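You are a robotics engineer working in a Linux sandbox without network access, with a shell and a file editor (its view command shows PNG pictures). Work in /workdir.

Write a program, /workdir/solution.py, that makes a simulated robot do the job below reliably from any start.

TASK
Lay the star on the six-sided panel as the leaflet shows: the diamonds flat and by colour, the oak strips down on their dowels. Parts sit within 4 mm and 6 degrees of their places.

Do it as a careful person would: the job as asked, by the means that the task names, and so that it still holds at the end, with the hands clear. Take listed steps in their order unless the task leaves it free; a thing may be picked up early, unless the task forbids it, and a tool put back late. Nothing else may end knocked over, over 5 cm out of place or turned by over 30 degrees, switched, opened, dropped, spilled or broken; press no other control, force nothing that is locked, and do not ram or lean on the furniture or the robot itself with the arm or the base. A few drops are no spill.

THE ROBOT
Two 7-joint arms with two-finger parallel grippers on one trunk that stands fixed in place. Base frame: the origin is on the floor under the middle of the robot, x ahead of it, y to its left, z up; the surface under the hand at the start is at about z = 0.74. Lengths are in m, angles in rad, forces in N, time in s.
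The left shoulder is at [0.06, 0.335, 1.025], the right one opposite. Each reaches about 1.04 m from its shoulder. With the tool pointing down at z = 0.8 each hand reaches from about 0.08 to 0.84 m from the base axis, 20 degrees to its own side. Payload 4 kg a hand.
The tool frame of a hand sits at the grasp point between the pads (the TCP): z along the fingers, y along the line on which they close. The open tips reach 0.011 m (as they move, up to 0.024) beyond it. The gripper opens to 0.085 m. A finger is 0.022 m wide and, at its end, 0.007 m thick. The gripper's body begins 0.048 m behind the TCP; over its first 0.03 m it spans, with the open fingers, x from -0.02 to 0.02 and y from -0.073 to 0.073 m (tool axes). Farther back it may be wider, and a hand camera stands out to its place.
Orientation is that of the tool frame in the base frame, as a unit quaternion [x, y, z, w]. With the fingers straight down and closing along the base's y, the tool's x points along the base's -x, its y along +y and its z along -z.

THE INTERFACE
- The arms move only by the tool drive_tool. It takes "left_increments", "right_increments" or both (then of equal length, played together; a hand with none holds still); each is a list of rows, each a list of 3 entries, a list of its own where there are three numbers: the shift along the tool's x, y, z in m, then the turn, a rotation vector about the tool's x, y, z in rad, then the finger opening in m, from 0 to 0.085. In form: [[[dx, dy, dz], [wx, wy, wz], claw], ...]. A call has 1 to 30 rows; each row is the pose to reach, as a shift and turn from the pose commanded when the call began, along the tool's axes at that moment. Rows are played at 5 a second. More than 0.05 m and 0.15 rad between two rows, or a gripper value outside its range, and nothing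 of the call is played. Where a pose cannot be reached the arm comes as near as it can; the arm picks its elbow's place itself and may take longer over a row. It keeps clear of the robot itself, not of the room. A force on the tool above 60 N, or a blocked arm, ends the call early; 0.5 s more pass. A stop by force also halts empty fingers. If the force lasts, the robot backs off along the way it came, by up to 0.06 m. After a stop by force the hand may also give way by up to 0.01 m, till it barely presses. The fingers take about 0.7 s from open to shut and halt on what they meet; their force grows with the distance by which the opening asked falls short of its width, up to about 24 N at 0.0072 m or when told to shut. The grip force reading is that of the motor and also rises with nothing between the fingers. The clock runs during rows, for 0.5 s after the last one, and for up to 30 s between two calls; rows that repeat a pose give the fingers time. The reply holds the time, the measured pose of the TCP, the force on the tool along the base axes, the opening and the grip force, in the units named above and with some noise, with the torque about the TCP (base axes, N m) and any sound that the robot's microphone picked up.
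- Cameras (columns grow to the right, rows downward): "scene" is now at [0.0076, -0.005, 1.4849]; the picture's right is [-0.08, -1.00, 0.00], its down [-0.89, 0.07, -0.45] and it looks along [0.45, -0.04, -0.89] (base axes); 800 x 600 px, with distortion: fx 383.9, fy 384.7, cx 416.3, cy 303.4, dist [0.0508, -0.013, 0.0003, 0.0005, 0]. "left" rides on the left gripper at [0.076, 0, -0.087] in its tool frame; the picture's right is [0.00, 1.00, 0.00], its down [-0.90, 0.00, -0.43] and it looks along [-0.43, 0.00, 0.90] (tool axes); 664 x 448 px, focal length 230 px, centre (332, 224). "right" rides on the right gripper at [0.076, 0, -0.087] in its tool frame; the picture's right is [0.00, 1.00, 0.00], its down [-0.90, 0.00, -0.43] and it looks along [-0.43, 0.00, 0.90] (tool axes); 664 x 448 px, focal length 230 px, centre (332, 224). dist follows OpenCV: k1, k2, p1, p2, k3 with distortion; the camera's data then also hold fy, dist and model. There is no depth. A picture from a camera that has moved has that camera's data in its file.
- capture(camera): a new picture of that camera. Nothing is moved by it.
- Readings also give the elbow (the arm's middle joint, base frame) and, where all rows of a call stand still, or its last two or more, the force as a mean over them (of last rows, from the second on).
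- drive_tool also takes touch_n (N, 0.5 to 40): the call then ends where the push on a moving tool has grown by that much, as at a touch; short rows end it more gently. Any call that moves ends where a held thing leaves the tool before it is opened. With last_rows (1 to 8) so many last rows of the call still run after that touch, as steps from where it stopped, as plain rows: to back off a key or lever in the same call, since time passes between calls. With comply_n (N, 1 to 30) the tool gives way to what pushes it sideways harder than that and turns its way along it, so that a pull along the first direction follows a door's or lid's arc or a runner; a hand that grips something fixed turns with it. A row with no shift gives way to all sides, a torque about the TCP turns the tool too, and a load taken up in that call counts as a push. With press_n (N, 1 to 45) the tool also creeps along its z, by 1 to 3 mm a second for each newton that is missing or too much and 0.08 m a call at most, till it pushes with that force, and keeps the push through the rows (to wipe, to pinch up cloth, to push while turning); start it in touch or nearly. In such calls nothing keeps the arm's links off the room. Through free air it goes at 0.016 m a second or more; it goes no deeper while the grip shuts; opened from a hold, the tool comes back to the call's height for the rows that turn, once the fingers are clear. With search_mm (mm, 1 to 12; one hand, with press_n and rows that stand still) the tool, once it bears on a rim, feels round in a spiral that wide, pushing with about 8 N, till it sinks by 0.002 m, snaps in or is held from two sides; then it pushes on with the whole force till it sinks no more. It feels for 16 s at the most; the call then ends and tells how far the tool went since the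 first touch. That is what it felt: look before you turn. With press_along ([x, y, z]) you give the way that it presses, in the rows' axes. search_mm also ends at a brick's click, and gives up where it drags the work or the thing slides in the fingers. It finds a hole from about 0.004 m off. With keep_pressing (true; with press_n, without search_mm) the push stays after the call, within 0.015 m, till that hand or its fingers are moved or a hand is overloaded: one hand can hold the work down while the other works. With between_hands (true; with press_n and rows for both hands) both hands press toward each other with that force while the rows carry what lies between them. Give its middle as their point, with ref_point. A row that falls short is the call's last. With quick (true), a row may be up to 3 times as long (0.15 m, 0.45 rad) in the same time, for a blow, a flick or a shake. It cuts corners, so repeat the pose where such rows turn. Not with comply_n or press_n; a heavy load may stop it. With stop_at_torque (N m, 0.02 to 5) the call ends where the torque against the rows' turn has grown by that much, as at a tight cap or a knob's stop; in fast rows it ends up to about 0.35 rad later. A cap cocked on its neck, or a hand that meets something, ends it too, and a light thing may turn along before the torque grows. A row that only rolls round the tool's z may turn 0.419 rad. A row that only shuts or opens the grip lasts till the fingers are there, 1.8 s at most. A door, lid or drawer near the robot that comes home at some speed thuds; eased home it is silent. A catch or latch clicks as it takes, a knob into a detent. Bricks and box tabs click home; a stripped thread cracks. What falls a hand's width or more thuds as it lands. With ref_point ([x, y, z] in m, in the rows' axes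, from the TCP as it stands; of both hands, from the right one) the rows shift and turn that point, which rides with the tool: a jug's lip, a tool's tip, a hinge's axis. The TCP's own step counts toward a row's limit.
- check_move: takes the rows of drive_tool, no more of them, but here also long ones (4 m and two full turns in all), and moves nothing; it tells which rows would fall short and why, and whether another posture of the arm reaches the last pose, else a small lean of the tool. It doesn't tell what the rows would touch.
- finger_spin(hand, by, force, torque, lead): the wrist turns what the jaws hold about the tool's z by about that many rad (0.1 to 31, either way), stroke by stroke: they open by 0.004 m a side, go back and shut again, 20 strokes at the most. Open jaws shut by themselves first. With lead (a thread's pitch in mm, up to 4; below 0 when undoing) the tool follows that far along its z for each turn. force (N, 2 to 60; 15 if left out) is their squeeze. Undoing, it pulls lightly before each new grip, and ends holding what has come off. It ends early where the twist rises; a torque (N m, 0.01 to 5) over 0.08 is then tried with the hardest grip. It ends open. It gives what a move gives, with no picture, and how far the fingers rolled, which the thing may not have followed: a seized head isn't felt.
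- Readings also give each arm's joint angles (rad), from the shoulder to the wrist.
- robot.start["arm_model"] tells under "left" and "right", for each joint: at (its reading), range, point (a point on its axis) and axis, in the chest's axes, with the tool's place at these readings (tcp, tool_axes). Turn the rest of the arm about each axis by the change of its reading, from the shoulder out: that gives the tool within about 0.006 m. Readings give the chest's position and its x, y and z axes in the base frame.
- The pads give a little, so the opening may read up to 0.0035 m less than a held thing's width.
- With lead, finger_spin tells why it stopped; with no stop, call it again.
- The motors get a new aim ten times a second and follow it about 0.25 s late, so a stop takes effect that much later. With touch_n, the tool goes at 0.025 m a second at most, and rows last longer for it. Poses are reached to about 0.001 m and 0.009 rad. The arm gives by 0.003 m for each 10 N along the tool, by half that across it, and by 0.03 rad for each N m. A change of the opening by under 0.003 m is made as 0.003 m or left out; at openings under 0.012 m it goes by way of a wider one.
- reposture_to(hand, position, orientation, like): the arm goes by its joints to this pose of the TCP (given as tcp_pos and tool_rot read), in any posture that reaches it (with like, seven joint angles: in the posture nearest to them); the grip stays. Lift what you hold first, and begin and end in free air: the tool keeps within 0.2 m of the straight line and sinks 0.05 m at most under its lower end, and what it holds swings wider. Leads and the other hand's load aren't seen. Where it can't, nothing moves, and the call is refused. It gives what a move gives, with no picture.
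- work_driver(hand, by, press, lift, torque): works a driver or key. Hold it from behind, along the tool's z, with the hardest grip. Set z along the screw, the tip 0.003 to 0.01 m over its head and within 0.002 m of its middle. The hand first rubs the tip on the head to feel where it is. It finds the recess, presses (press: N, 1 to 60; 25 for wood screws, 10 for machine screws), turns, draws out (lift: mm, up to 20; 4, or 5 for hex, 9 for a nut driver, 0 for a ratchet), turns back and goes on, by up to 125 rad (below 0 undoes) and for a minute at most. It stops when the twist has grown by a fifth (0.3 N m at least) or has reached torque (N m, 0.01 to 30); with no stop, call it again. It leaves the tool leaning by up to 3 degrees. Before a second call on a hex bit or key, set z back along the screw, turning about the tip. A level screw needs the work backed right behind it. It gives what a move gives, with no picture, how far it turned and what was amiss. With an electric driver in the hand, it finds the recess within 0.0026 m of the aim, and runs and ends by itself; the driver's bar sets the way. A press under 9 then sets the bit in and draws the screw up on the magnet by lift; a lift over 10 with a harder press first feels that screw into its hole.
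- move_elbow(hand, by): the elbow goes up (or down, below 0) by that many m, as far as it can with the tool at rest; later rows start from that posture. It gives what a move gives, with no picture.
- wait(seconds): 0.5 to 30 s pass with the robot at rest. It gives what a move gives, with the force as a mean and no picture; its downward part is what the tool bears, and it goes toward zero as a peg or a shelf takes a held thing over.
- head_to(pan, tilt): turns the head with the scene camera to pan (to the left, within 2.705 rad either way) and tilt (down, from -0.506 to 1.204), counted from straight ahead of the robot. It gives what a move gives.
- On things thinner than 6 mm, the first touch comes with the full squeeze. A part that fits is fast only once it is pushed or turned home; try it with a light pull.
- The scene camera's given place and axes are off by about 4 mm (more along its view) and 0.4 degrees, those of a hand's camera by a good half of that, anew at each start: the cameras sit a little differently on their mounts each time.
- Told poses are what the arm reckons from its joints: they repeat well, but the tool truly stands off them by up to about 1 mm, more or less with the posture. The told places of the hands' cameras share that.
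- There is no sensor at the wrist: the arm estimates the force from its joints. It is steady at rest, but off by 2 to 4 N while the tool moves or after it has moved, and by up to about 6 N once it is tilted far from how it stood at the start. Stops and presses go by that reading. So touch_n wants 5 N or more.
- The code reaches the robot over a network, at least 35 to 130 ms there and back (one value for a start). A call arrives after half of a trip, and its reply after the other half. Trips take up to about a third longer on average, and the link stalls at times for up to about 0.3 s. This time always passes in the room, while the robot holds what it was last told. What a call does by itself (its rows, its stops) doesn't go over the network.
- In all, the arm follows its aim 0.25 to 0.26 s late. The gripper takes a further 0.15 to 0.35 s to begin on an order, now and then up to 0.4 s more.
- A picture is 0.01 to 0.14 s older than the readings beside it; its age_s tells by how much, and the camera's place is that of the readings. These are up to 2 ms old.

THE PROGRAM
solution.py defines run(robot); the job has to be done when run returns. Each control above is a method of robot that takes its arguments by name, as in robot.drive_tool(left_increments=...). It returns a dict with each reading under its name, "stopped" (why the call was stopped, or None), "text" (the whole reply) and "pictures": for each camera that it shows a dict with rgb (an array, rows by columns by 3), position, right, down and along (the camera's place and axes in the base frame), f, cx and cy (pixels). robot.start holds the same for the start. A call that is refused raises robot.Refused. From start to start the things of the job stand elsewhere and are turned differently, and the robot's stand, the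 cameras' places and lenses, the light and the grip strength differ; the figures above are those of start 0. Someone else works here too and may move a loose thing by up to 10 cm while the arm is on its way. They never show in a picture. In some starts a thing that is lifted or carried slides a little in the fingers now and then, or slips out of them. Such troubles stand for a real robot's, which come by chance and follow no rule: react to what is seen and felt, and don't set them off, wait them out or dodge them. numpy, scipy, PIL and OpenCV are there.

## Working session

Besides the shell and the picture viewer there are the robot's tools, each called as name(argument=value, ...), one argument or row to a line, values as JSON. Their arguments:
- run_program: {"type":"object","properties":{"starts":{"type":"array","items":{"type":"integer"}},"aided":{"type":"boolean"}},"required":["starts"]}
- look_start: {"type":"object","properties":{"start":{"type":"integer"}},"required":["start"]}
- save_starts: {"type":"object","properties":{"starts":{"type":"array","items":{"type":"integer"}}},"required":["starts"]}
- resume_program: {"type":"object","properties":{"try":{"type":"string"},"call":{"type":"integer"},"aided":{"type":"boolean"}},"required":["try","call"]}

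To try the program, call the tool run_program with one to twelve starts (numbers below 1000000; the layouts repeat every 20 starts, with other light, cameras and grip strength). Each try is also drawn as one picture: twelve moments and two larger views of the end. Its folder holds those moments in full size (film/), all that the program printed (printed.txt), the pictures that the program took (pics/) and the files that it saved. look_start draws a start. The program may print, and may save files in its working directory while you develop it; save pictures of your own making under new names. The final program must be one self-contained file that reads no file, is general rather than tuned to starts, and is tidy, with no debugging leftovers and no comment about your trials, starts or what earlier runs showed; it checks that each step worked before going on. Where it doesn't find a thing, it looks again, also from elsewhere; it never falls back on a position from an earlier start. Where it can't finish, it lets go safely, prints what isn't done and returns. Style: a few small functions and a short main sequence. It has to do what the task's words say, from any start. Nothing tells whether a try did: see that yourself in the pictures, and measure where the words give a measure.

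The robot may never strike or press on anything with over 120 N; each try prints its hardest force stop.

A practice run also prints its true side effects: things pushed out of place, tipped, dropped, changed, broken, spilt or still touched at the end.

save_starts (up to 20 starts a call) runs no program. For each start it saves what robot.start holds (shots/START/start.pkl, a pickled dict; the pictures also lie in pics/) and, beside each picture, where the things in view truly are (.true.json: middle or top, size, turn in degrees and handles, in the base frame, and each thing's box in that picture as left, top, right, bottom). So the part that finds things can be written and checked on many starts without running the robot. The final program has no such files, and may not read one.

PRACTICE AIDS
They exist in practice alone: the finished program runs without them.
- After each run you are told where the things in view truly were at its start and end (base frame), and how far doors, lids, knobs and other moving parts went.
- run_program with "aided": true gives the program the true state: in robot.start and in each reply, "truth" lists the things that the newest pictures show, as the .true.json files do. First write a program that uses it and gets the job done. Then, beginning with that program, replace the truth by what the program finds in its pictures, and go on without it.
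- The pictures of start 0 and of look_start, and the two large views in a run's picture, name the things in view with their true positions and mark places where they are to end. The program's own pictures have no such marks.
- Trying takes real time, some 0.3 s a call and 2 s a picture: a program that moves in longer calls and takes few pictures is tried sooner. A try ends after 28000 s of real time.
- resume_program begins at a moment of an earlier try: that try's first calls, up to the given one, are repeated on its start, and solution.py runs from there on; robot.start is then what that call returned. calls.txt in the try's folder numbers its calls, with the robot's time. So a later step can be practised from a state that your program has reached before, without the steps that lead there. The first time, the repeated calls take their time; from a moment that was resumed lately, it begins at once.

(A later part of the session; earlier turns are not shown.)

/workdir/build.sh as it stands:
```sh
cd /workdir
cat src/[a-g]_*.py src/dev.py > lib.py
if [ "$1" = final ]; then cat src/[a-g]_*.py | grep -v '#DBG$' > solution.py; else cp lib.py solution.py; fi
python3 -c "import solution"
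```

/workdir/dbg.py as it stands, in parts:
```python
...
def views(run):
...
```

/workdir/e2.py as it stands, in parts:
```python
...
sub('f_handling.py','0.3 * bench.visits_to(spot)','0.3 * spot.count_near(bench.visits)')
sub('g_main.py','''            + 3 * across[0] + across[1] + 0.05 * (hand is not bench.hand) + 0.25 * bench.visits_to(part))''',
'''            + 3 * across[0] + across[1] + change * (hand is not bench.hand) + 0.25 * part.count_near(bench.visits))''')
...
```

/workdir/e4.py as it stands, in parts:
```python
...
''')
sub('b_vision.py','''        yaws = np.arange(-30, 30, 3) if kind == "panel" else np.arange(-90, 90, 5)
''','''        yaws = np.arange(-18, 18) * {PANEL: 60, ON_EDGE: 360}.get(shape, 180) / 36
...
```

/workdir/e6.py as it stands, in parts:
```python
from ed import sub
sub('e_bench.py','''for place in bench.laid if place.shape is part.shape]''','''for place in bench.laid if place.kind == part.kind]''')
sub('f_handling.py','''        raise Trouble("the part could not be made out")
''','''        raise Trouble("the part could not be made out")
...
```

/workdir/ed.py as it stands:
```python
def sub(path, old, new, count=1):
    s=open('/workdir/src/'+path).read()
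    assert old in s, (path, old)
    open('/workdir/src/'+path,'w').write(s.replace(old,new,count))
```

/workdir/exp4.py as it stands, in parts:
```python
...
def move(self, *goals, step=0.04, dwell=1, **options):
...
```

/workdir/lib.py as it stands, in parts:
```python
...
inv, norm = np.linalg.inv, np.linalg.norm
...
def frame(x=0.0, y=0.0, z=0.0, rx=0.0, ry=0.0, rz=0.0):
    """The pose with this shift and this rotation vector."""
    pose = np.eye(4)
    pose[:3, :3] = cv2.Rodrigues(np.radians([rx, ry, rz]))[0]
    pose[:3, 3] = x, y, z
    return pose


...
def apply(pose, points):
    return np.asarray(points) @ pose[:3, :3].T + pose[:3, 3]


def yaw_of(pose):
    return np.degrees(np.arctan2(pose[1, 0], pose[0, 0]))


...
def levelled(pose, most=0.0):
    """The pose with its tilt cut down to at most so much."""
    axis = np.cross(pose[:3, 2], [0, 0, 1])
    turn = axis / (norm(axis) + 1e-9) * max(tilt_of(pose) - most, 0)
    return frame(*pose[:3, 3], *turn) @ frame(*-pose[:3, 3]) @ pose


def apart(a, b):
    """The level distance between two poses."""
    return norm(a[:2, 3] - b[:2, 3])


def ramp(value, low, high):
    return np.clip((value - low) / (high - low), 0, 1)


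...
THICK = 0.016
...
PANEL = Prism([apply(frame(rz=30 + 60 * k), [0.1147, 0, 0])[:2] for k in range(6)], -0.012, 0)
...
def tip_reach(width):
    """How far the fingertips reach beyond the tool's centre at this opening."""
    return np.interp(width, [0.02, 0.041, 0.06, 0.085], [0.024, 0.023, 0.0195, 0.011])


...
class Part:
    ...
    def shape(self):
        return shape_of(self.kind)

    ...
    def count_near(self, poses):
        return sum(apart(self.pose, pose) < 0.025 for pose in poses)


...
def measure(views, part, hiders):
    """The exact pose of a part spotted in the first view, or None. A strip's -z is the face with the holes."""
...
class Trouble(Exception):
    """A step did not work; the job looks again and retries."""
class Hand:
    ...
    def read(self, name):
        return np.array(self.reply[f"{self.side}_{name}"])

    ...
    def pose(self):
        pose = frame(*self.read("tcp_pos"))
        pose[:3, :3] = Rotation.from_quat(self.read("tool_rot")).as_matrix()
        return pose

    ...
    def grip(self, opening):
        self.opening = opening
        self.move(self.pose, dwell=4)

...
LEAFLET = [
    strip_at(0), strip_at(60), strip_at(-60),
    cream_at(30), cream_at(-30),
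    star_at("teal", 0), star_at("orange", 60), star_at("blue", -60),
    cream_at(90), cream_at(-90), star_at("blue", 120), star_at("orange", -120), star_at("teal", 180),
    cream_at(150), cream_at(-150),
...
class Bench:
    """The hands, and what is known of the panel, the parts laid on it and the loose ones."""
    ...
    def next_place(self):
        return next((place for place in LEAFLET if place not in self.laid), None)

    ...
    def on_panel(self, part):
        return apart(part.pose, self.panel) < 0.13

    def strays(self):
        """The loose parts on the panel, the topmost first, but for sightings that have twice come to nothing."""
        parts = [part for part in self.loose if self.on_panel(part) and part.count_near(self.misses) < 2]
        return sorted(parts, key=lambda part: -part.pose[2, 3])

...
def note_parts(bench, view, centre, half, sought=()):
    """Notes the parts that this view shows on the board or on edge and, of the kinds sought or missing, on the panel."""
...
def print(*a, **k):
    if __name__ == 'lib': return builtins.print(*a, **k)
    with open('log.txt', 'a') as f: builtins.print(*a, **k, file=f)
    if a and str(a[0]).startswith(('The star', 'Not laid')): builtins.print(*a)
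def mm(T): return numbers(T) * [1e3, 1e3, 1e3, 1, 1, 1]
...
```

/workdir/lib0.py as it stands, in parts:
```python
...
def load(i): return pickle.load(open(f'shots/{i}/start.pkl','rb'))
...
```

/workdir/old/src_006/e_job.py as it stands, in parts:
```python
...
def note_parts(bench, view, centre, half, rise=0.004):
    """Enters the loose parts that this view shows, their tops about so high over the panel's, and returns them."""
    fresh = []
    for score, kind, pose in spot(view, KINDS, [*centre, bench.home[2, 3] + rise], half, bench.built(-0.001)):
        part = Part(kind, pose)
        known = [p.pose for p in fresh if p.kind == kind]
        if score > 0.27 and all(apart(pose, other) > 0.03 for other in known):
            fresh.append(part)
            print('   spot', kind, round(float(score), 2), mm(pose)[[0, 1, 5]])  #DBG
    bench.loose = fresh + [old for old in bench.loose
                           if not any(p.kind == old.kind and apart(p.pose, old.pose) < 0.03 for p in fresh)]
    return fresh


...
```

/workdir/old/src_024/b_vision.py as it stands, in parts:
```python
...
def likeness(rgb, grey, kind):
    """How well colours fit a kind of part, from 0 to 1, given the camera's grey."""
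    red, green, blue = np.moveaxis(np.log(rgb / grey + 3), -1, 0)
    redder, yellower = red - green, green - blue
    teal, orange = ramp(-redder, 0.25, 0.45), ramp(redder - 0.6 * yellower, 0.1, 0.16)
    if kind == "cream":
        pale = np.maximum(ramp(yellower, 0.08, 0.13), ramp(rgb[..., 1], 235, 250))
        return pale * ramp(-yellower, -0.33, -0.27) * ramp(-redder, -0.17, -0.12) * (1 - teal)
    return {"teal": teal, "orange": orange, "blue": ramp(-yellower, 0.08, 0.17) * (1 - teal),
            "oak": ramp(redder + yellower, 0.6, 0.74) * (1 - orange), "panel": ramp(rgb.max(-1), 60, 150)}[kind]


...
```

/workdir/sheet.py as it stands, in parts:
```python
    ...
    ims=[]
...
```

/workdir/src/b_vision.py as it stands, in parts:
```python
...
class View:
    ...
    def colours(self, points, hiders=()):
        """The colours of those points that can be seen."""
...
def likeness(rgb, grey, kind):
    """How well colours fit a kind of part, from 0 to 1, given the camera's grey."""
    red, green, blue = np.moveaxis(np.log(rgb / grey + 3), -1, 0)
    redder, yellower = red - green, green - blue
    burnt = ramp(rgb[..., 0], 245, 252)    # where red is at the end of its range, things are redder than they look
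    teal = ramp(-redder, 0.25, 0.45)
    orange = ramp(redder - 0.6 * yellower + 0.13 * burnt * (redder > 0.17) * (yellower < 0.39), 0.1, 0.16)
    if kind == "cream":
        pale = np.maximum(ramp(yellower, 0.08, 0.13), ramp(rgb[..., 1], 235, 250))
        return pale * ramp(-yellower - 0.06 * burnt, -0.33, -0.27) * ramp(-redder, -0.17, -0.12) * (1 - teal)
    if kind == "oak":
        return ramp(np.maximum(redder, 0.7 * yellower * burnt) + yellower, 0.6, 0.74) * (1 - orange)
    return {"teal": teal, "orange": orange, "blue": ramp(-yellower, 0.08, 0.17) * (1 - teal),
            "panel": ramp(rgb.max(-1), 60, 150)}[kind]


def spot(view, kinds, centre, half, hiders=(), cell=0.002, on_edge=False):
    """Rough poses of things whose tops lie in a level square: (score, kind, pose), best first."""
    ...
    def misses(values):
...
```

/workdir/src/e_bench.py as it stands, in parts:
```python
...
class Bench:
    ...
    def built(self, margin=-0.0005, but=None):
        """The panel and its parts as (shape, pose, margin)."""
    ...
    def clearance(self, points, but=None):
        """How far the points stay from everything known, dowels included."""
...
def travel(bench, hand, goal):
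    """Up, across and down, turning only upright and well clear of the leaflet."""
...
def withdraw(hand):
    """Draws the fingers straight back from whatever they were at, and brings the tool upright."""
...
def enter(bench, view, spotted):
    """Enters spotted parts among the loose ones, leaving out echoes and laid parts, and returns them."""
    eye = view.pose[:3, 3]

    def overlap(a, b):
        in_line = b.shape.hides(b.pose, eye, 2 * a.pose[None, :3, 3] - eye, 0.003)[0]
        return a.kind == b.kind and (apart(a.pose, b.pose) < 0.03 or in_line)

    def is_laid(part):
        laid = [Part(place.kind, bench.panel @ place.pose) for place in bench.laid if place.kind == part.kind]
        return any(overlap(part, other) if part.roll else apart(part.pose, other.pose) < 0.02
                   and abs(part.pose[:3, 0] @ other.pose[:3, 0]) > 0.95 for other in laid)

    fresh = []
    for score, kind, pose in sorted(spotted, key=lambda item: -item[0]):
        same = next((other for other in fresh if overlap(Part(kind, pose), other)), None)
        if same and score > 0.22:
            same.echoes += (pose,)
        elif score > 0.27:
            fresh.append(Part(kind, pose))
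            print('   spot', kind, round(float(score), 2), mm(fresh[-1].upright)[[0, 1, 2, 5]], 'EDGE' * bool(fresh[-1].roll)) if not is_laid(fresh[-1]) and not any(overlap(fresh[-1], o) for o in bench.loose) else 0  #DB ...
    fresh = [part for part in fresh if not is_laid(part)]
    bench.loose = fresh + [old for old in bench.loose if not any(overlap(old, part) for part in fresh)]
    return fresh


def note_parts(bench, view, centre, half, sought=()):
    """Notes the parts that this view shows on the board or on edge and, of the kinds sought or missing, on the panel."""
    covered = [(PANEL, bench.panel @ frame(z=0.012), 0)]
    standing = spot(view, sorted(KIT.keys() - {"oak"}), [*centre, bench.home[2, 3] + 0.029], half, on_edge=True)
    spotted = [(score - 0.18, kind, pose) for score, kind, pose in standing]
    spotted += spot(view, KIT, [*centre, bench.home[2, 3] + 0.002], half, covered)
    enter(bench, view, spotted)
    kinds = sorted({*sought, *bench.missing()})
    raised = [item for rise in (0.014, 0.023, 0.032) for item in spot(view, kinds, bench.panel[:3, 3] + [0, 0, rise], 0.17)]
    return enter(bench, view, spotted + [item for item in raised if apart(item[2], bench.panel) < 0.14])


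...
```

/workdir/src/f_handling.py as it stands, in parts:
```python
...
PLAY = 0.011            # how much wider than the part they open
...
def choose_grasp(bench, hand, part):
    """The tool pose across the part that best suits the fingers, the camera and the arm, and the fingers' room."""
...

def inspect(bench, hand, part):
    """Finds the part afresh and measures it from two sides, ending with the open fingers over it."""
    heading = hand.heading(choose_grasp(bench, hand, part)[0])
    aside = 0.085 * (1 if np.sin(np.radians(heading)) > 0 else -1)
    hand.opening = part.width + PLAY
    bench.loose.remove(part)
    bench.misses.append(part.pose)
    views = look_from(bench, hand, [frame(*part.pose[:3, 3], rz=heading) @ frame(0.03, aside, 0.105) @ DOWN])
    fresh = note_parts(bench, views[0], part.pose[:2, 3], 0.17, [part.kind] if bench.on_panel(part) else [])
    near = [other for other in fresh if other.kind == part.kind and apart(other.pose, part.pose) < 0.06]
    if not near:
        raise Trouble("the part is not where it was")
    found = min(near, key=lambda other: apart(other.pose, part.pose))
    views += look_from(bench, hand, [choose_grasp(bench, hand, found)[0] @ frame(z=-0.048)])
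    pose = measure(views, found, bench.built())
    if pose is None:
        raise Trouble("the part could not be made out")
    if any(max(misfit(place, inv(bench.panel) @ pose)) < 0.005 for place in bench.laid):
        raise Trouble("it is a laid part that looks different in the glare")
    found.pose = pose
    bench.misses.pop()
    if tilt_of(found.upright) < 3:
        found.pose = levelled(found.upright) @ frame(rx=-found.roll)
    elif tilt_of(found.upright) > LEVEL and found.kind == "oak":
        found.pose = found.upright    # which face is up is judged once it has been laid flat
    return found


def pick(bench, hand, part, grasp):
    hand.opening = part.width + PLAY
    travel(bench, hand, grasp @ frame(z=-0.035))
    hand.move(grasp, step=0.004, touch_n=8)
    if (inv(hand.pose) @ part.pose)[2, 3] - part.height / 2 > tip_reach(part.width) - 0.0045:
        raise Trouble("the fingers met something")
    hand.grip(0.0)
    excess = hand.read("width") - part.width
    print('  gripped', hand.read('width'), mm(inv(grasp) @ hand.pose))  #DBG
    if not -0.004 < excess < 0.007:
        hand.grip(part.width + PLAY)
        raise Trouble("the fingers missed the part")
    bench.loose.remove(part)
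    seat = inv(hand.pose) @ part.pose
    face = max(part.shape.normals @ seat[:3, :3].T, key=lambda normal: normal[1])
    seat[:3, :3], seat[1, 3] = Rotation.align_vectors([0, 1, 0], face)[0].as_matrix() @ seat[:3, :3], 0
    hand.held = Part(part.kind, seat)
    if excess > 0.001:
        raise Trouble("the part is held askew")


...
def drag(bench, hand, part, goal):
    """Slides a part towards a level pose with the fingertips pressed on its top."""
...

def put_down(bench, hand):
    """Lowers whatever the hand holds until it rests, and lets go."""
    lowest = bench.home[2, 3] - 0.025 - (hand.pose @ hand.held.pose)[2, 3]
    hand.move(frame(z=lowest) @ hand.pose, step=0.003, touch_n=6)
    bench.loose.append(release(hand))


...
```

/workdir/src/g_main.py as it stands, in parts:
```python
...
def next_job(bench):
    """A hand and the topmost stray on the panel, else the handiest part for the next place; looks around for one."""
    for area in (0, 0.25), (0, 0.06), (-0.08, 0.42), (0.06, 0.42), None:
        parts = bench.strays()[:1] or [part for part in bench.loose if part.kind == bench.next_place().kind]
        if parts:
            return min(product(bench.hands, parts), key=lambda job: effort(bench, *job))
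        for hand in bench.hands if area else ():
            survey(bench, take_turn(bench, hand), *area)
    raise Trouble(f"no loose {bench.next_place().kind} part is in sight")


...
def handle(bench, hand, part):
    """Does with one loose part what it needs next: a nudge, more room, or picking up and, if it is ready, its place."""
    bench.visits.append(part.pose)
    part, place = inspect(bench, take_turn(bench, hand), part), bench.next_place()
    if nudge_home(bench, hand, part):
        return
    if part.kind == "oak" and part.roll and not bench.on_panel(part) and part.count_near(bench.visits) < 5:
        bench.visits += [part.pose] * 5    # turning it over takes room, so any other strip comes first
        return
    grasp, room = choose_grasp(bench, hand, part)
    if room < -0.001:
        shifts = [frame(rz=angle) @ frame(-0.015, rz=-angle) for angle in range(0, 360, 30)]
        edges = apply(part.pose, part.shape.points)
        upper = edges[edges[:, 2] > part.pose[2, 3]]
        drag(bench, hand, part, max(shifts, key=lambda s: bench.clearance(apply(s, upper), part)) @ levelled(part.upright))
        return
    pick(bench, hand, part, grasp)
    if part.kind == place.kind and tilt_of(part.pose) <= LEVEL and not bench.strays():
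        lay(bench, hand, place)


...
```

```bash
cd /workdir && python3 - <<'E'
from ed import sub
sub('b_vision.py','''    teal = ramp(-redder, 0.25, 0.45)
    orange = ramp(redder - 0.6 * yellower + 0.13 * burnt * (redder > 0.17) * (yellower < 0.39), 0.1, 0.16)
''','''    teal, orange = ramp(-redder, 0.25, 0.45), ramp(redder - 0.6 * yellower, 0.1, 0.16)
''')
sub('b_vision.py','''    return {"teal": teal, "orange": orange, "blue": ramp(-yellower, 0.08, 0.17) * (1 - teal),
            "panel": ramp(rgb.max(-1), 60, 150)}[kind]
''','''    if kind == "orange":
        return np.maximum(orange, 0.65 * burnt * (0.23 - 0.4 * ramp(redder, 0.15, 1) < yellower) * (yellower < 0.4))
    return {"teal": teal, "blue": ramp(-yellower, 0.08, 0.17) * (1 - teal), "panel": ramp(rgb.max(-1), 60, 150)}[kind]
''')
sub('b_vision.py','''0.65 * burnt * (0.23 - 0.4 * ramp(redder, 0.15, 1) < yellower) * (yellower < 0.4))''','''0.65 * burnt * (0.235 < yellower) * (yellower < 0.4))''')
sub('e_bench.py','''    def is_laid(part):
        laid = [Part(place.kind, bench.panel @ place.pose) for place in bench.laid if place.kind == part.kind]
''','''    def is_low(part):
        return part.pose[2, 3] < bench.home[2, 3]

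    def is_laid(part):
        laid = [Part(place.kind, bench.panel @ place.pose) for place in bench.laid
                if place.kind == part.kind and not is_low(part)]
''')
sub('e_bench.py','''        same = next((other for other in fresh if overlap(Part(kind, pose), other)), None)
''','''        part = Part(kind, pose)
        same = next((other for other in fresh if overlap(part, other) and not (is_low(part) and is_laid(other))), None)
''')
sub('e_bench.py','''            fresh.append(Part(kind, pose))
''','''            fresh.append(part)
''')
sub('e_bench.py','''    covered = [(PANEL, bench.panel @ frame(z=0.012), 0)]
''','''    covered = [(PANEL, bench.panel @ frame(z=0.012), 0), *bench.built(0.001)]
''')
sub('f_handling.py','''def pick(bench, hand, part, grasp):
    hand.opening = part.width + PLAY
    travel(bench, hand, grasp @ frame(z=-0.035))
    hand.move(grasp, step=0.004, touch_n=8)
    if (inv(hand.pose) @ part.pose)[2, 3] - part.height / 2 > tip_reach(part.width) - 0.0045:
        raise Trouble("the fingers met something")
    hand.grip(0.0)
''','''def straddle(bench, hand, part):
    """Lowers the open fingers round the part; False if they have no room there or meet something."""
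    grasp, room = choose_grasp(bench, hand, part)
    if room < -0.001:
        return False
    hand.opening = part.width + PLAY
    travel(bench, hand, grasp @ frame(z=-0.035))
    hand.move(grasp, step=0.004, touch_n=8)
    print('  straddle', mm(inv(grasp) @ hand.pose))  #DBG
    return (inv(hand.pose) @ part.pose)[2, 3] - part.height / 2 < tip_reach(part.width) - 0.0045


def take(bench, hand, part):
    """Shuts the fingers on the part, which then lies square between the pads."""
    hand.grip(0.0)
''')
sub('f_handling.py','''    print('  gripped', hand.read('width'), mm(inv(grasp) @ hand.pose))  #DBG''','''    print('  gripped', hand.read('width'))  #DBG''')
sub('f_handling.py','''def put_down(bench, hand):''','''def make_room(bench, hand, part):
    """Drags a part away from its known neighbours; where that leaves a choice, another way each time."""
    edges, dice = apply(part.pose, part.shape.points), np.random.default_rng(len(bench.visits))
    upper = edges[edges[:, 2] > part.pose[2, 3]]
    shifts = [frame(rz=angle) @ frame(-0.018, rz=-angle) for angle in range(0, 360, 30)]
    shift = max(shifts, key=lambda s: min(bench.clearance(apply(s, upper), part), 0.02) + dice.uniform(0, 0.003))
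    withdraw(hand)
    drag(bench, hand, part, shift @ levelled(part.upright))


def put_down(bench, hand):''')
sub('g_main.py','''    grasp, room = choose_grasp(bench, hand, part)
    if room < -0.001:
        shifts = [frame(rz=angle) @ frame(-0.015, rz=-angle) for angle in range(0, 360, 30)]
        edges = apply(part.pose, part.shape.points)
        upper = edges[edges[:, 2] > part.pose[2, 3]]
        drag(bench, hand, part, max(shifts, key=lambda s: bench.clearance(apply(s, upper), part)) @ levelled(part.upright))
        return
    pick(bench, hand, part, grasp)
''','''    if not straddle(bench, hand, part):
        make_room(bench, hand, part)
        return
    take(bench, hand, part)
''')
E
sh build.sh; cat exp4.py; python3 t23.py | grep -v "^   " | cut -c1-10,150-; grep -n "not where\|met some\|ROUND" runs/024_start39/log.txt | tail -30 | cut -c1-120
```

```text
# practice only: drop carried parts on purpose
_move, _dice, _plan = Hand.move, None, {}
def move(self, *goals, step=0.04, dwell=1, **options):
    global _dice
    _dice = _dice or np.random.default_rng(int(abs(self.robot.start['left_tcp_pos'][0]) * 1e5))
    caller = sys._getframe(1).f_code.co_name
    if self.held and self.opening == 0 and caller == 'travel' and self.holds():
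        poses = self.path(goals, step)
        near = [i for i, p in enumerate(poses) if apart(p, _plan['bench'].panel) < 0.15 and p[2, 3] > 0.81]
        if near and _dice.random() < (0.3 if len(poses) > 4 else 0.08):
            i = _dice.choice(near) if _dice.random() < 0.8 else _dice.integers(len(poses))
            _move(self, *poses[max(i - 2, 0):i + 1][:1], step=step, dwell=0) if i < 3 else _move(self, *poses[:i - 1][2::3], poses[i - 2], step=step, dwell=0)
            self.opening = min(float(self.read('width')) + 0.01, 0.085)
            _move(self, *poses[max(i - 1, 0):i + 2], step=step, dwell=1)
            print('DROPPED', self.held.kind, mm(self.pose @ DOWN), mm(inv(_plan['bench'].panel) @ poses[i] @ self.held.pose)[:3])
            self.opening = 0.0
            _move(self, self.pose, dwell=3)
            self.reply['stopped'] = 'dropped on purpose'
            return False
    return _move(self, *goals, step=step, dwell=dwell, **options)
Hand.move = move
_init = Bench.__init__
def init(self, robot): _init(self, robot); _plan['bench'] = self
Bench.__init__ = init
oak 698 re 0.0, 'orange': 0.009, 'blue': 0.0}
teal 221 real': 1.0, 'orange': 0.0, 'blue': 0.0}
orange 236 0.0, 'orange': 1.0, 'blue': 0.0}
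blue 209 real': 0.0, 'orange': 0.0, 'blue': 1.0}
cream 471 , 'teal': 0.0, 'orange': 0.0, 'blue': 0.0}
panel 631 'teal': 0.0, 'orange': 0.201, 'blue': 0.0}
board 12365, 'teal': 0.01, 'orange': 0.008, 'blue': 0.0}
1518:ROUND place 17 oak laid 17 loose 1 missing ['oak'] t 2491.4 cpu 790 [ 0.48  0.73 -0.57  1.44  0.41  1.1  -0.5 ]
1527:Looking again: the part is not where it was
1549:ROUND place 17 oak laid 17 loose 2 missing [] t 2547.0 cpu 819 [ 0.35  0.6  -0.27  1.59  0.18  0.98  1.86]
1552:Looking again: the part is not where it was
1573:ROUND place 17 oak laid 17 loose 1 missing ['oak'] t 2569.3 cpu 830 [ 0.47  0.73 -0.57  1.44  0.42  1.09 -0.52]
1581:Looking again: the part is not where it was
1603:ROUND place 17 oak laid 17 loose 2 missing [] t 2625.8 cpu 860 [ 0.48  0.73 -0.56  1.44  0.41  1.09 -0.5 ]
1606:Looking again: the part is not where it was
1627:ROUND place 17 oak laid 17 loose 1 missing ['oak'] t 2643.0 cpu 871 [ 0.48  0.73 -0.56  1.43  0.4   1.09 -0.5 ]
1636:Looking again: the part is not where it was
1658:ROUND place 17 oak laid 17 loose 2 missing [] t 2700.2 cpu 900 [ 0.36  0.59 -0.25  1.59  0.17  0.98  1.86]
1661:Looking again: the part is not where it was
1682:ROUND place 17 oak laid 17 loose 1 missing ['oak'] t 2721.7 cpu 910 [ 0.48  0.73 -0.55  1.44  0.41  1.09 -0.5 ]
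1690:Looking again: the part is not where it was
1712:ROUND place 17 oak laid 17 loose 2 missing [] t 2775.9 cpu 937 [ 0.49  0.72 -0.54  1.43  0.39  1.1  -0.48]
1715:Looking again: the part is not where it was
1736:ROUND place 17 oak laid 17 loose 1 missing ['oak'] t 2791.9 cpu 946 [ 0.5   0.73 -0.54  1.43  0.4   1.1  -0.5 ]
1745:Looking again: the part is not where it was
1767:ROUND place 17 oak laid 17 loose 2 missing [] t 2846.3 cpu 974 [ 0.34  0.59 -0.27  1.59  0.18  0.97  1.85]
1770:Looking again: the part is not where it was
1791:ROUND place 17 oak laid 17 loose 1 missing ['oak'] t 2867.3 cpu 983 [ 0.46  0.74 -0.59  1.43  0.43  1.1  -0.52]
1799:Looking again: the part is not where it was
1821:ROUND place 17 oak laid 17 loose 2 missing [] t 2921.2 cpu 1011 [ 0.48  0.73 -0.57  1.44  0.41  1.1  -0.5 ]
1824:Looking again: the part is not where it was
1845:ROUND place 17 oak laid 17 loose 1 missing ['oak'] t 2937.3 cpu 1021 [ 0.48  0.73 -0.56  1.44  0.41  1.1  -0.5 ]
1860:Looking again: the fingers met something
1882:ROUND place 17 oak laid 17 loose 2 missing [] t 3004.5 cpu 1050 [ 0.96  0.55  0.46  1.71 -0.29  0.95 -0.97]
1885:Looking again: the part is not where it was
1906:ROUND place 17 oak laid 17 loose 1 missing ['oak'] t 3029.4 cpu 1060 [ 0.47  0.73 -0.58  1.43  0.42  1.1  -0.51]
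1914:Looking again: the part is not where it was
```

```bash
cd /workdir && cat > t26.py <<'E'
"""replay note_parts in all views from some index on; print fresh parts near the panel"""
from dbg import *
import sys, io, contextlib, builtins
np.set_printoptions(precision=0,suppress=True,linewidth=200)
class R: start={}
for spec in sys.argv[1:]:
    run,ids=spec.split(':'); V=views(run); B=pickle.load(open(f'runs/{run}/bench.pkl','rb')); out=[]
    ids=[b['view']-1 for b in B][2::int(ids[1:])] if ids[0]=='r' else eval(ids)
    for i in ids:
        st=[s for s in B if s['view']<=i+1][-1]; v=V[i]
        bench=L.Bench(R()); bench.home,bench.panel=st['home'],st['panel']; bench.laid=[L.LEAFLET[k] for k in st['laid']]
        bench.missing=lambda:['oak','orange']
        with contextlib.redirect_stdout(io.StringIO()): fresh=L.note_parts(bench,v,bench.panel[:2,3],0.2)
        out+=[f"{i}:"+','.join(f"{p.kind[:2]}{L.mm(p.pose)[:3]}" for p in fresh if L.apart(p.pose,bench.panel)<0.15)]
    builtins.print(run,*out,flush=True)
E
sed -n 1518,1585p runs/024_start39/log.txt | grep "view\|spot\|ROUND\|Look" | cut -c1-90 | head -30
export OMP_NUM_THREADS=1 OPENBLAS_NUM_THREADS=1; (python3 t26.py "024_start39:range(256,285)" 020_start3:r1 > o0.txt & python3 t26.py 020_start1:r1 020_start7:r1 024_start31:r4 > o1.txt; wait; cat o0.txt o1.txt)
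```

```text
ROUND place 17 oak laid 17 loose 1 missing ['oak'] t 2491.4 cpu 790 [ 0.48  0.73 -0.57  1.
  view 297 left 2505.2
  view 298 left 2511.7
  view 299 right 2522.4
   spot oak 0.49 [555.16 -76.18 754.3   35.  ] 
  view 300 right 2528.5
  view 301 left 2539.7
   spot oak 0.38 [551.16 -80.18 754.3   35.  ] 
Looking again: the part is not where it was
  view 302 left 2545.2
  view 303 left 2547.0
   spot oak 0.38 [550.81 -80.61 754.3   35.  ] 
ROUND place 17 oak laid 17 loose 2 missing [] t 2547.0 cpu 819 [ 0.35  0.6  -0.27  1.59  0
  view 304 right 2562.3
Looking again: the part is not where it was
  view 305 right 2567.5
  view 306 right 2569.3
ROUND place 17 oak laid 17 loose 1 missing ['oak'] t 2569.3 cpu 830 [ 0.47  0.73 -0.57  1.
  view 307 left 2584.9
  view 308 left 2591.7
  view 309 right 2602.5
   spot oak 0.49 [553.16 -80.18 754.3   30.  ] 
  view 310 right 2608.9
  view 311 right 2618.7
Looking again: the part is not where it was
  view 312 right 2624.0
  view 313 right 2625.8
020_start1 23: 29: 35: 41: 47: 53: 59: 65: 71: 77: 83: 89: 95: 101: 105: 111: 117: 121:
020_start7 23: 29: 35: 41: 45: 51: 57: 63: 69: 75: 81: 85: 91: 97: 103: 109: 115: 121:
024_start31 21: 42: 57: 74: 98: 111: 125: 145: 160:bl[ 438. -259.  755.] 182: 195: 211: 227: 244: 268: 296: 319: 342:Traceback (most recent call last):
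  File "/workdir/t26.py", line 8, in <module>
    ids=[b['view']-1 for b in B][2::int(ids[1:])] if ids[0]=='r' else eval(ids)
                                    ~~~^^^^^^^^^
ValueError: invalid literal for int() with base 10: 'ange(256,285)'
```

```bash
cd /workdir && export OMP_NUM_THREADS=1 OPENBLAS_NUM_THREADS=1; (python3 t26.py "024_start39:[*range(297,325)]" > o0.txt & python3 t26.py 020_start3:r1 020_start14:r1 > o1.txt; wait; cat o0.txt o1.txt); python3 t11.py 024_start39:301,304,305,311
```

```text
024_start39 297: 298: 299:oa[553. -79. 754.] 300:oa[551. -79. 754.],oa[399.  23. 775.] 301:oa[545. -85. 754.] 302:oa[553. -79. 754.] 303:oa[543. -89. 754.] 304: 305:oa[553. -79. 754.] 306: 307: 308: 309:oa[553. -84. 766.] 310:oa[551. -80. 754.],oa[399.  24. 775.] 311: 312:oa[553. -78. 754.] 313: 314: 315:oa[551. -79. 754.] 316: 317: 318: 319:oa[553. -79. 754.] 320:oa[551. -79. 754.],oa[399.  23. 775.] 321:oa[553. -79. 754.] 322:oa[553. -79. 754.] 323:oa[541. -90. 754.] 324:
020_start3 23: 29: 33: 39: 45: 51: 57: 63: 67: 73: 79: 83: 89: 95: 101: 107: 113: 119: 123: 129:
020_start14 23: 27: 30: 34: 40: 44: 50: 54: 58:cr[ 512. -103.  755.] 64:cr[ 512. -103.  755.] 68:cr[ 512. -103.  755.] 74:cr[ 512. -103.  755.] 80: 86:cr[ 512. -105.  755.] 90: 96: 102: 108: 114: 120: 126: 129: 135: 139: 145: 149: 153: 159: 163:
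```

View /workdir/pics/s.png

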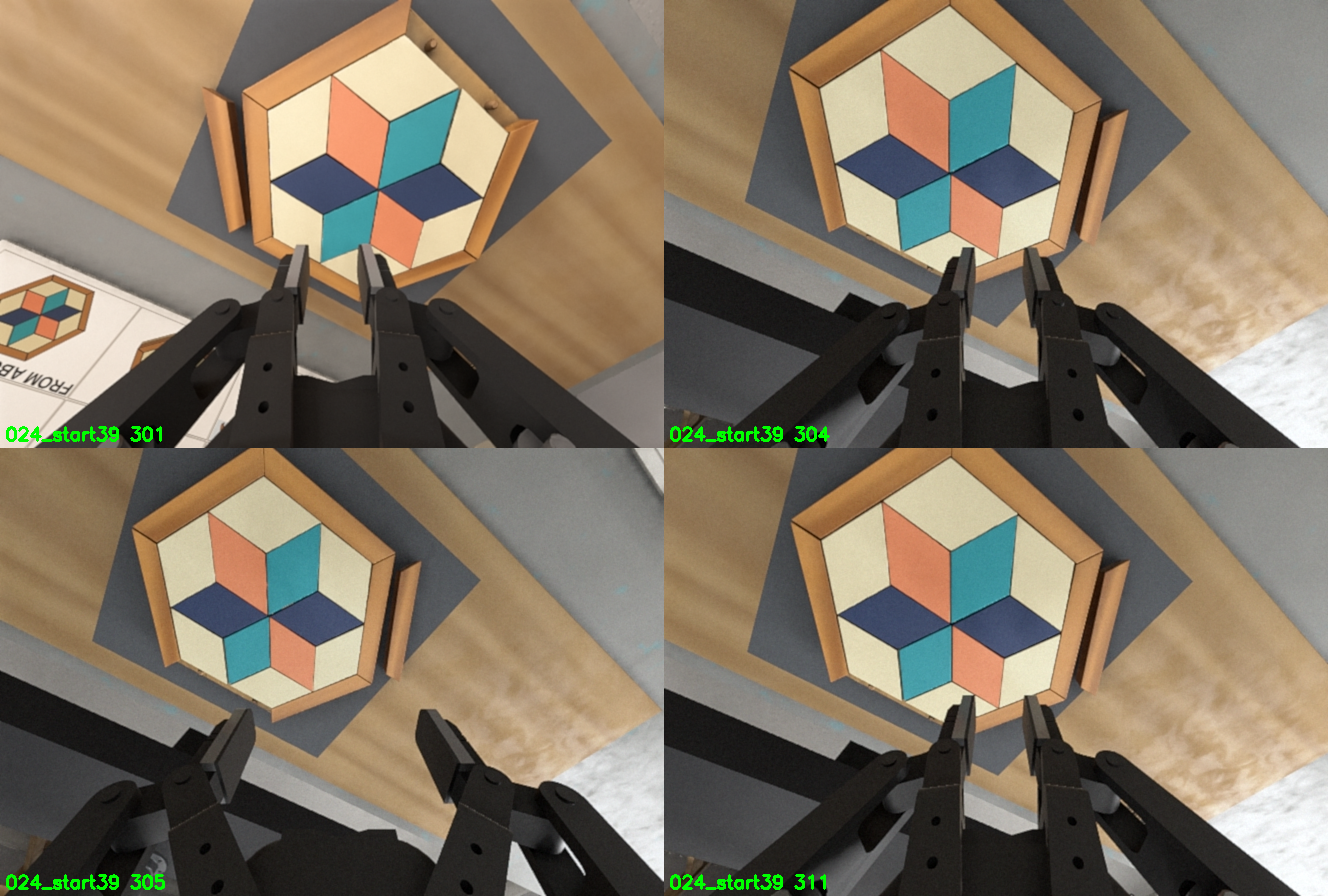

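```bash
cd /workdir && cat > t27.py <<'E'
from dbg import *
np.set_printoptions(precision=2,suppress=True,linewidth=200)
V=views('024_start39')
for i in (301,304,305,306,311):
    v=V[i]; P=L.frame(.552,-.079,.755,rz=32)
    for k in -.004,0,.004:
        col=v.colours(L.apply(P,[[x,k,.008] for x in np.linspace(-.04,.04,20)]))
        m=np.median(col,0); r,g,b=np.log(m/v.grey+3); print(i,m,'redder %.2f yellower %.2f'%(r-g,g-b), L.likeness(m[None],v.grey,'oak'),L.likeness(m[None],v.grey,'orange'))
    S=L.spot(v,['oak'],np.array([0.55,-0.08,0.763]),0.1)
    print([(round(float(s[0]),2),(s[2][:2,3]*1e3).round(),round(L.yaw_of(s[2]))) for s in S[:6]])
E
python3 t27.py
```

```text
301 [211.23 147.14  90.48] redder 0.34 yellower 0.48 [1.] [0.]
301 [223.54 158.    97.55] redder 0.33 yellower 0.47 [1.] [0.]
301 [197.17 136.99  85.86] redder 0.34 yellower 0.46 [1.] [0.]
[(0.52, array([552., -52.]), 30), (0.46, array([528., -66.]), 30), (0.38, array([546., -84.]), 35)]
304 [186.54 139.98  98.44] redder 0.31 yellower 0.37 [0.59] [0.]
304 [203.13 153.48 105.87] redder 0.31 yellower 0.39 [0.69] [0.]
304 [186.67 139.95  99.65] redder 0.31 yellower 0.36 [0.51] [0.]
[(0.39, array([544., -56.]), 30), (0.29, array([520., -70.]), 30), (0.23, array([552., -78.]), 35), (0.23, array([582., -20.]), 85)]
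305 [177.85 131.89  90.27] redder 0.32 yellower 0.40 [0.85] [0.]
305 [193.43 145.17  98.54] redder 0.31 yellower 0.40 [0.84] [0.]
305 [179.77 134.3   93.03] redder 0.32 yellower 0.38 [0.72] [0.]
[(0.42, array([542., -54.]), 30), (0.33, array([520., -68.]), 30), (0.29, array([552., -78.]), 35), (0.22, array([580., -20.]), 85), (0.19, array([580.,  -2.]), 85)]
306 [179.22 132.28  90.24] redder 0.33 yellower 0.40 [0.91] [0.]
306 [193.01 144.72  99.12] redder 0.31 yellower 0.40 [0.78] [0.]
306 [173.08 129.94  91.43] redder 0.31 yellower 0.37 [0.58] [0.]
[(0.35, array([546., -60.]), 30), (0.27, array([582., -20.]), 85)]
311 [187.97 140.79 100.2 ] redder 0.31 yellower 0.36 [0.52] [0.]
311 [203.96 153.18 106.65] redder 0.31 yellower 0.38 [0.66] [0.]
311 [186.8  140.04  98.7 ] redder 0.31 yellower 0.37 [0.58] [0.]
[(0.4, array([544., -56.]), 30), (0.28, array([520., -70.]), 30), (0.23, array([580., -20.]), 85), (0.22, array([552., -78.]), 35), (0.21, array([582.,   6.]), 85)]
```

```bash
cd /workdir && python3 - <<'E'
from ed import sub
sub('f_handling.py','''def inspect(bench, hand, part):''','''def find_again(bench, view, part):
    """The part as this view shows it; right where it was seen before, a faint likeness will do."""
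    fresh = note_parts(bench, view, part.pose[:2, 3], 0.17, [part.kind] if bench.on_panel(part) else [])
    near = [other for other in fresh if other.kind == part.kind and apart(other.pose, part.pose) < 0.06]
    faint = spot(view, [part.kind], part.pose[:3, 3] + [0, 0, THICK / 2], 0.08, bench.built(0.001))
    print('   faint', [round(float(s[0]), 2) for s in faint]) if not near else 0  #DBG
    near = near or [Part(kind, pose) for _, kind, pose in faint if apart(pose, part.pose) < 0.02]
    if not near:
        raise Trouble("the part is not where it was")
    return min(near, key=lambda other: apart(other.pose, part.pose))


def inspect(bench, hand, part):''')
sub('f_handling.py','''    fresh = note_parts(bench, views[0], part.pose[:2, 3], 0.17, [part.kind] if bench.on_panel(part) else [])
    near = [other for other in fresh if other.kind == part.kind and apart(other.pose, part.pose) < 0.06]
    if not near:
        raise Trouble("the part is not where it was")
    found = min(near, key=lambda other: apart(other.pose, part.pose))
''','''    found = find_again(bench, views[0], part)
''')
sub('f_handling.py','''    found.pose = pose
    bench.misses.pop()
''','''    found.pose = pose
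    bench.loose = [found, *(other for other in bench.loose if other is not found)]
    bench.misses.pop()
''')
sub('g_main.py','''        parts = bench.strays()[:1] or [part for part in bench.loose if part.kind == bench.next_place().kind]
''','''        parts = bench.strays()[:1] or [part for part in bench.loose if part.kind == bench.next_place().kind
                                       and (part.count_near(bench.misses) < 4 or not area)]
''')
E
sh build.sh; cat > t28.py <<'E'
from dbg import *
np.set_printoptions(precision=1,suppress=True,linewidth=200)
class R: start={}
run='024_start39'; V=views(run); B=pickle.load(open(f'runs/{run}/bench.pkl','rb'))
for i,j in (301,303),(304,305),(311,312):
    st=[s for s in B if s['view']<=i+1][-1]
    bench=L.Bench(R()); bench.home,bench.panel=st['home'],st['panel']; bench.laid=[L.LEAFLET[k] for k in st['laid']]; bench.missing=lambda:[]
    try:
        f=L.find_again(bench,V[i],L.Part('oak',L.frame(.555,-.076,.7543,rz=35))); print(i,L.mm(f.pose)); L.measure([V[i],V[j]],f,bench.built())
    except L.Trouble as t: print(i,t)
E
python3 t28.py
```

```text
   spot oak 0.37 [553.  -80.  754.3  35. ] 
301 [553.  -80.  754.3   0.    0.   35. ]
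   holes [0.5 0.5 0.6 0.5]
  measure oak [ 546.8  -83.4  755.6    1.5   -0.9 -146.3] roll 0 fit 0.85
   edges oak [(116, 0.85), (86, 0.85)] colour 124 1.0
   faint [0.2]
304 [551.  -80.  754.3   0.    0.   35. ]
   holes [0.7 0.8 0.7 0.9]
  measure oak [ 544.9  -82.9  756.2    1.    -1.6 -146.7] roll 0 fit 0.77
   edges oak [(106, 0.79), (116, 0.74)] colour 124 0.63
   faint [0.21]
311 [551.  -80.  754.3   0.    0.   35. ]
   holes [0.6 0.9 0.8 0.8]
  measure oak [ 544.6  -82.7  756.6    1.7   -1.1 -146.5] roll 0 fit 0.76
   edges oak [(114, 0.77), (116, 0.75)] colour 124 0.62
```

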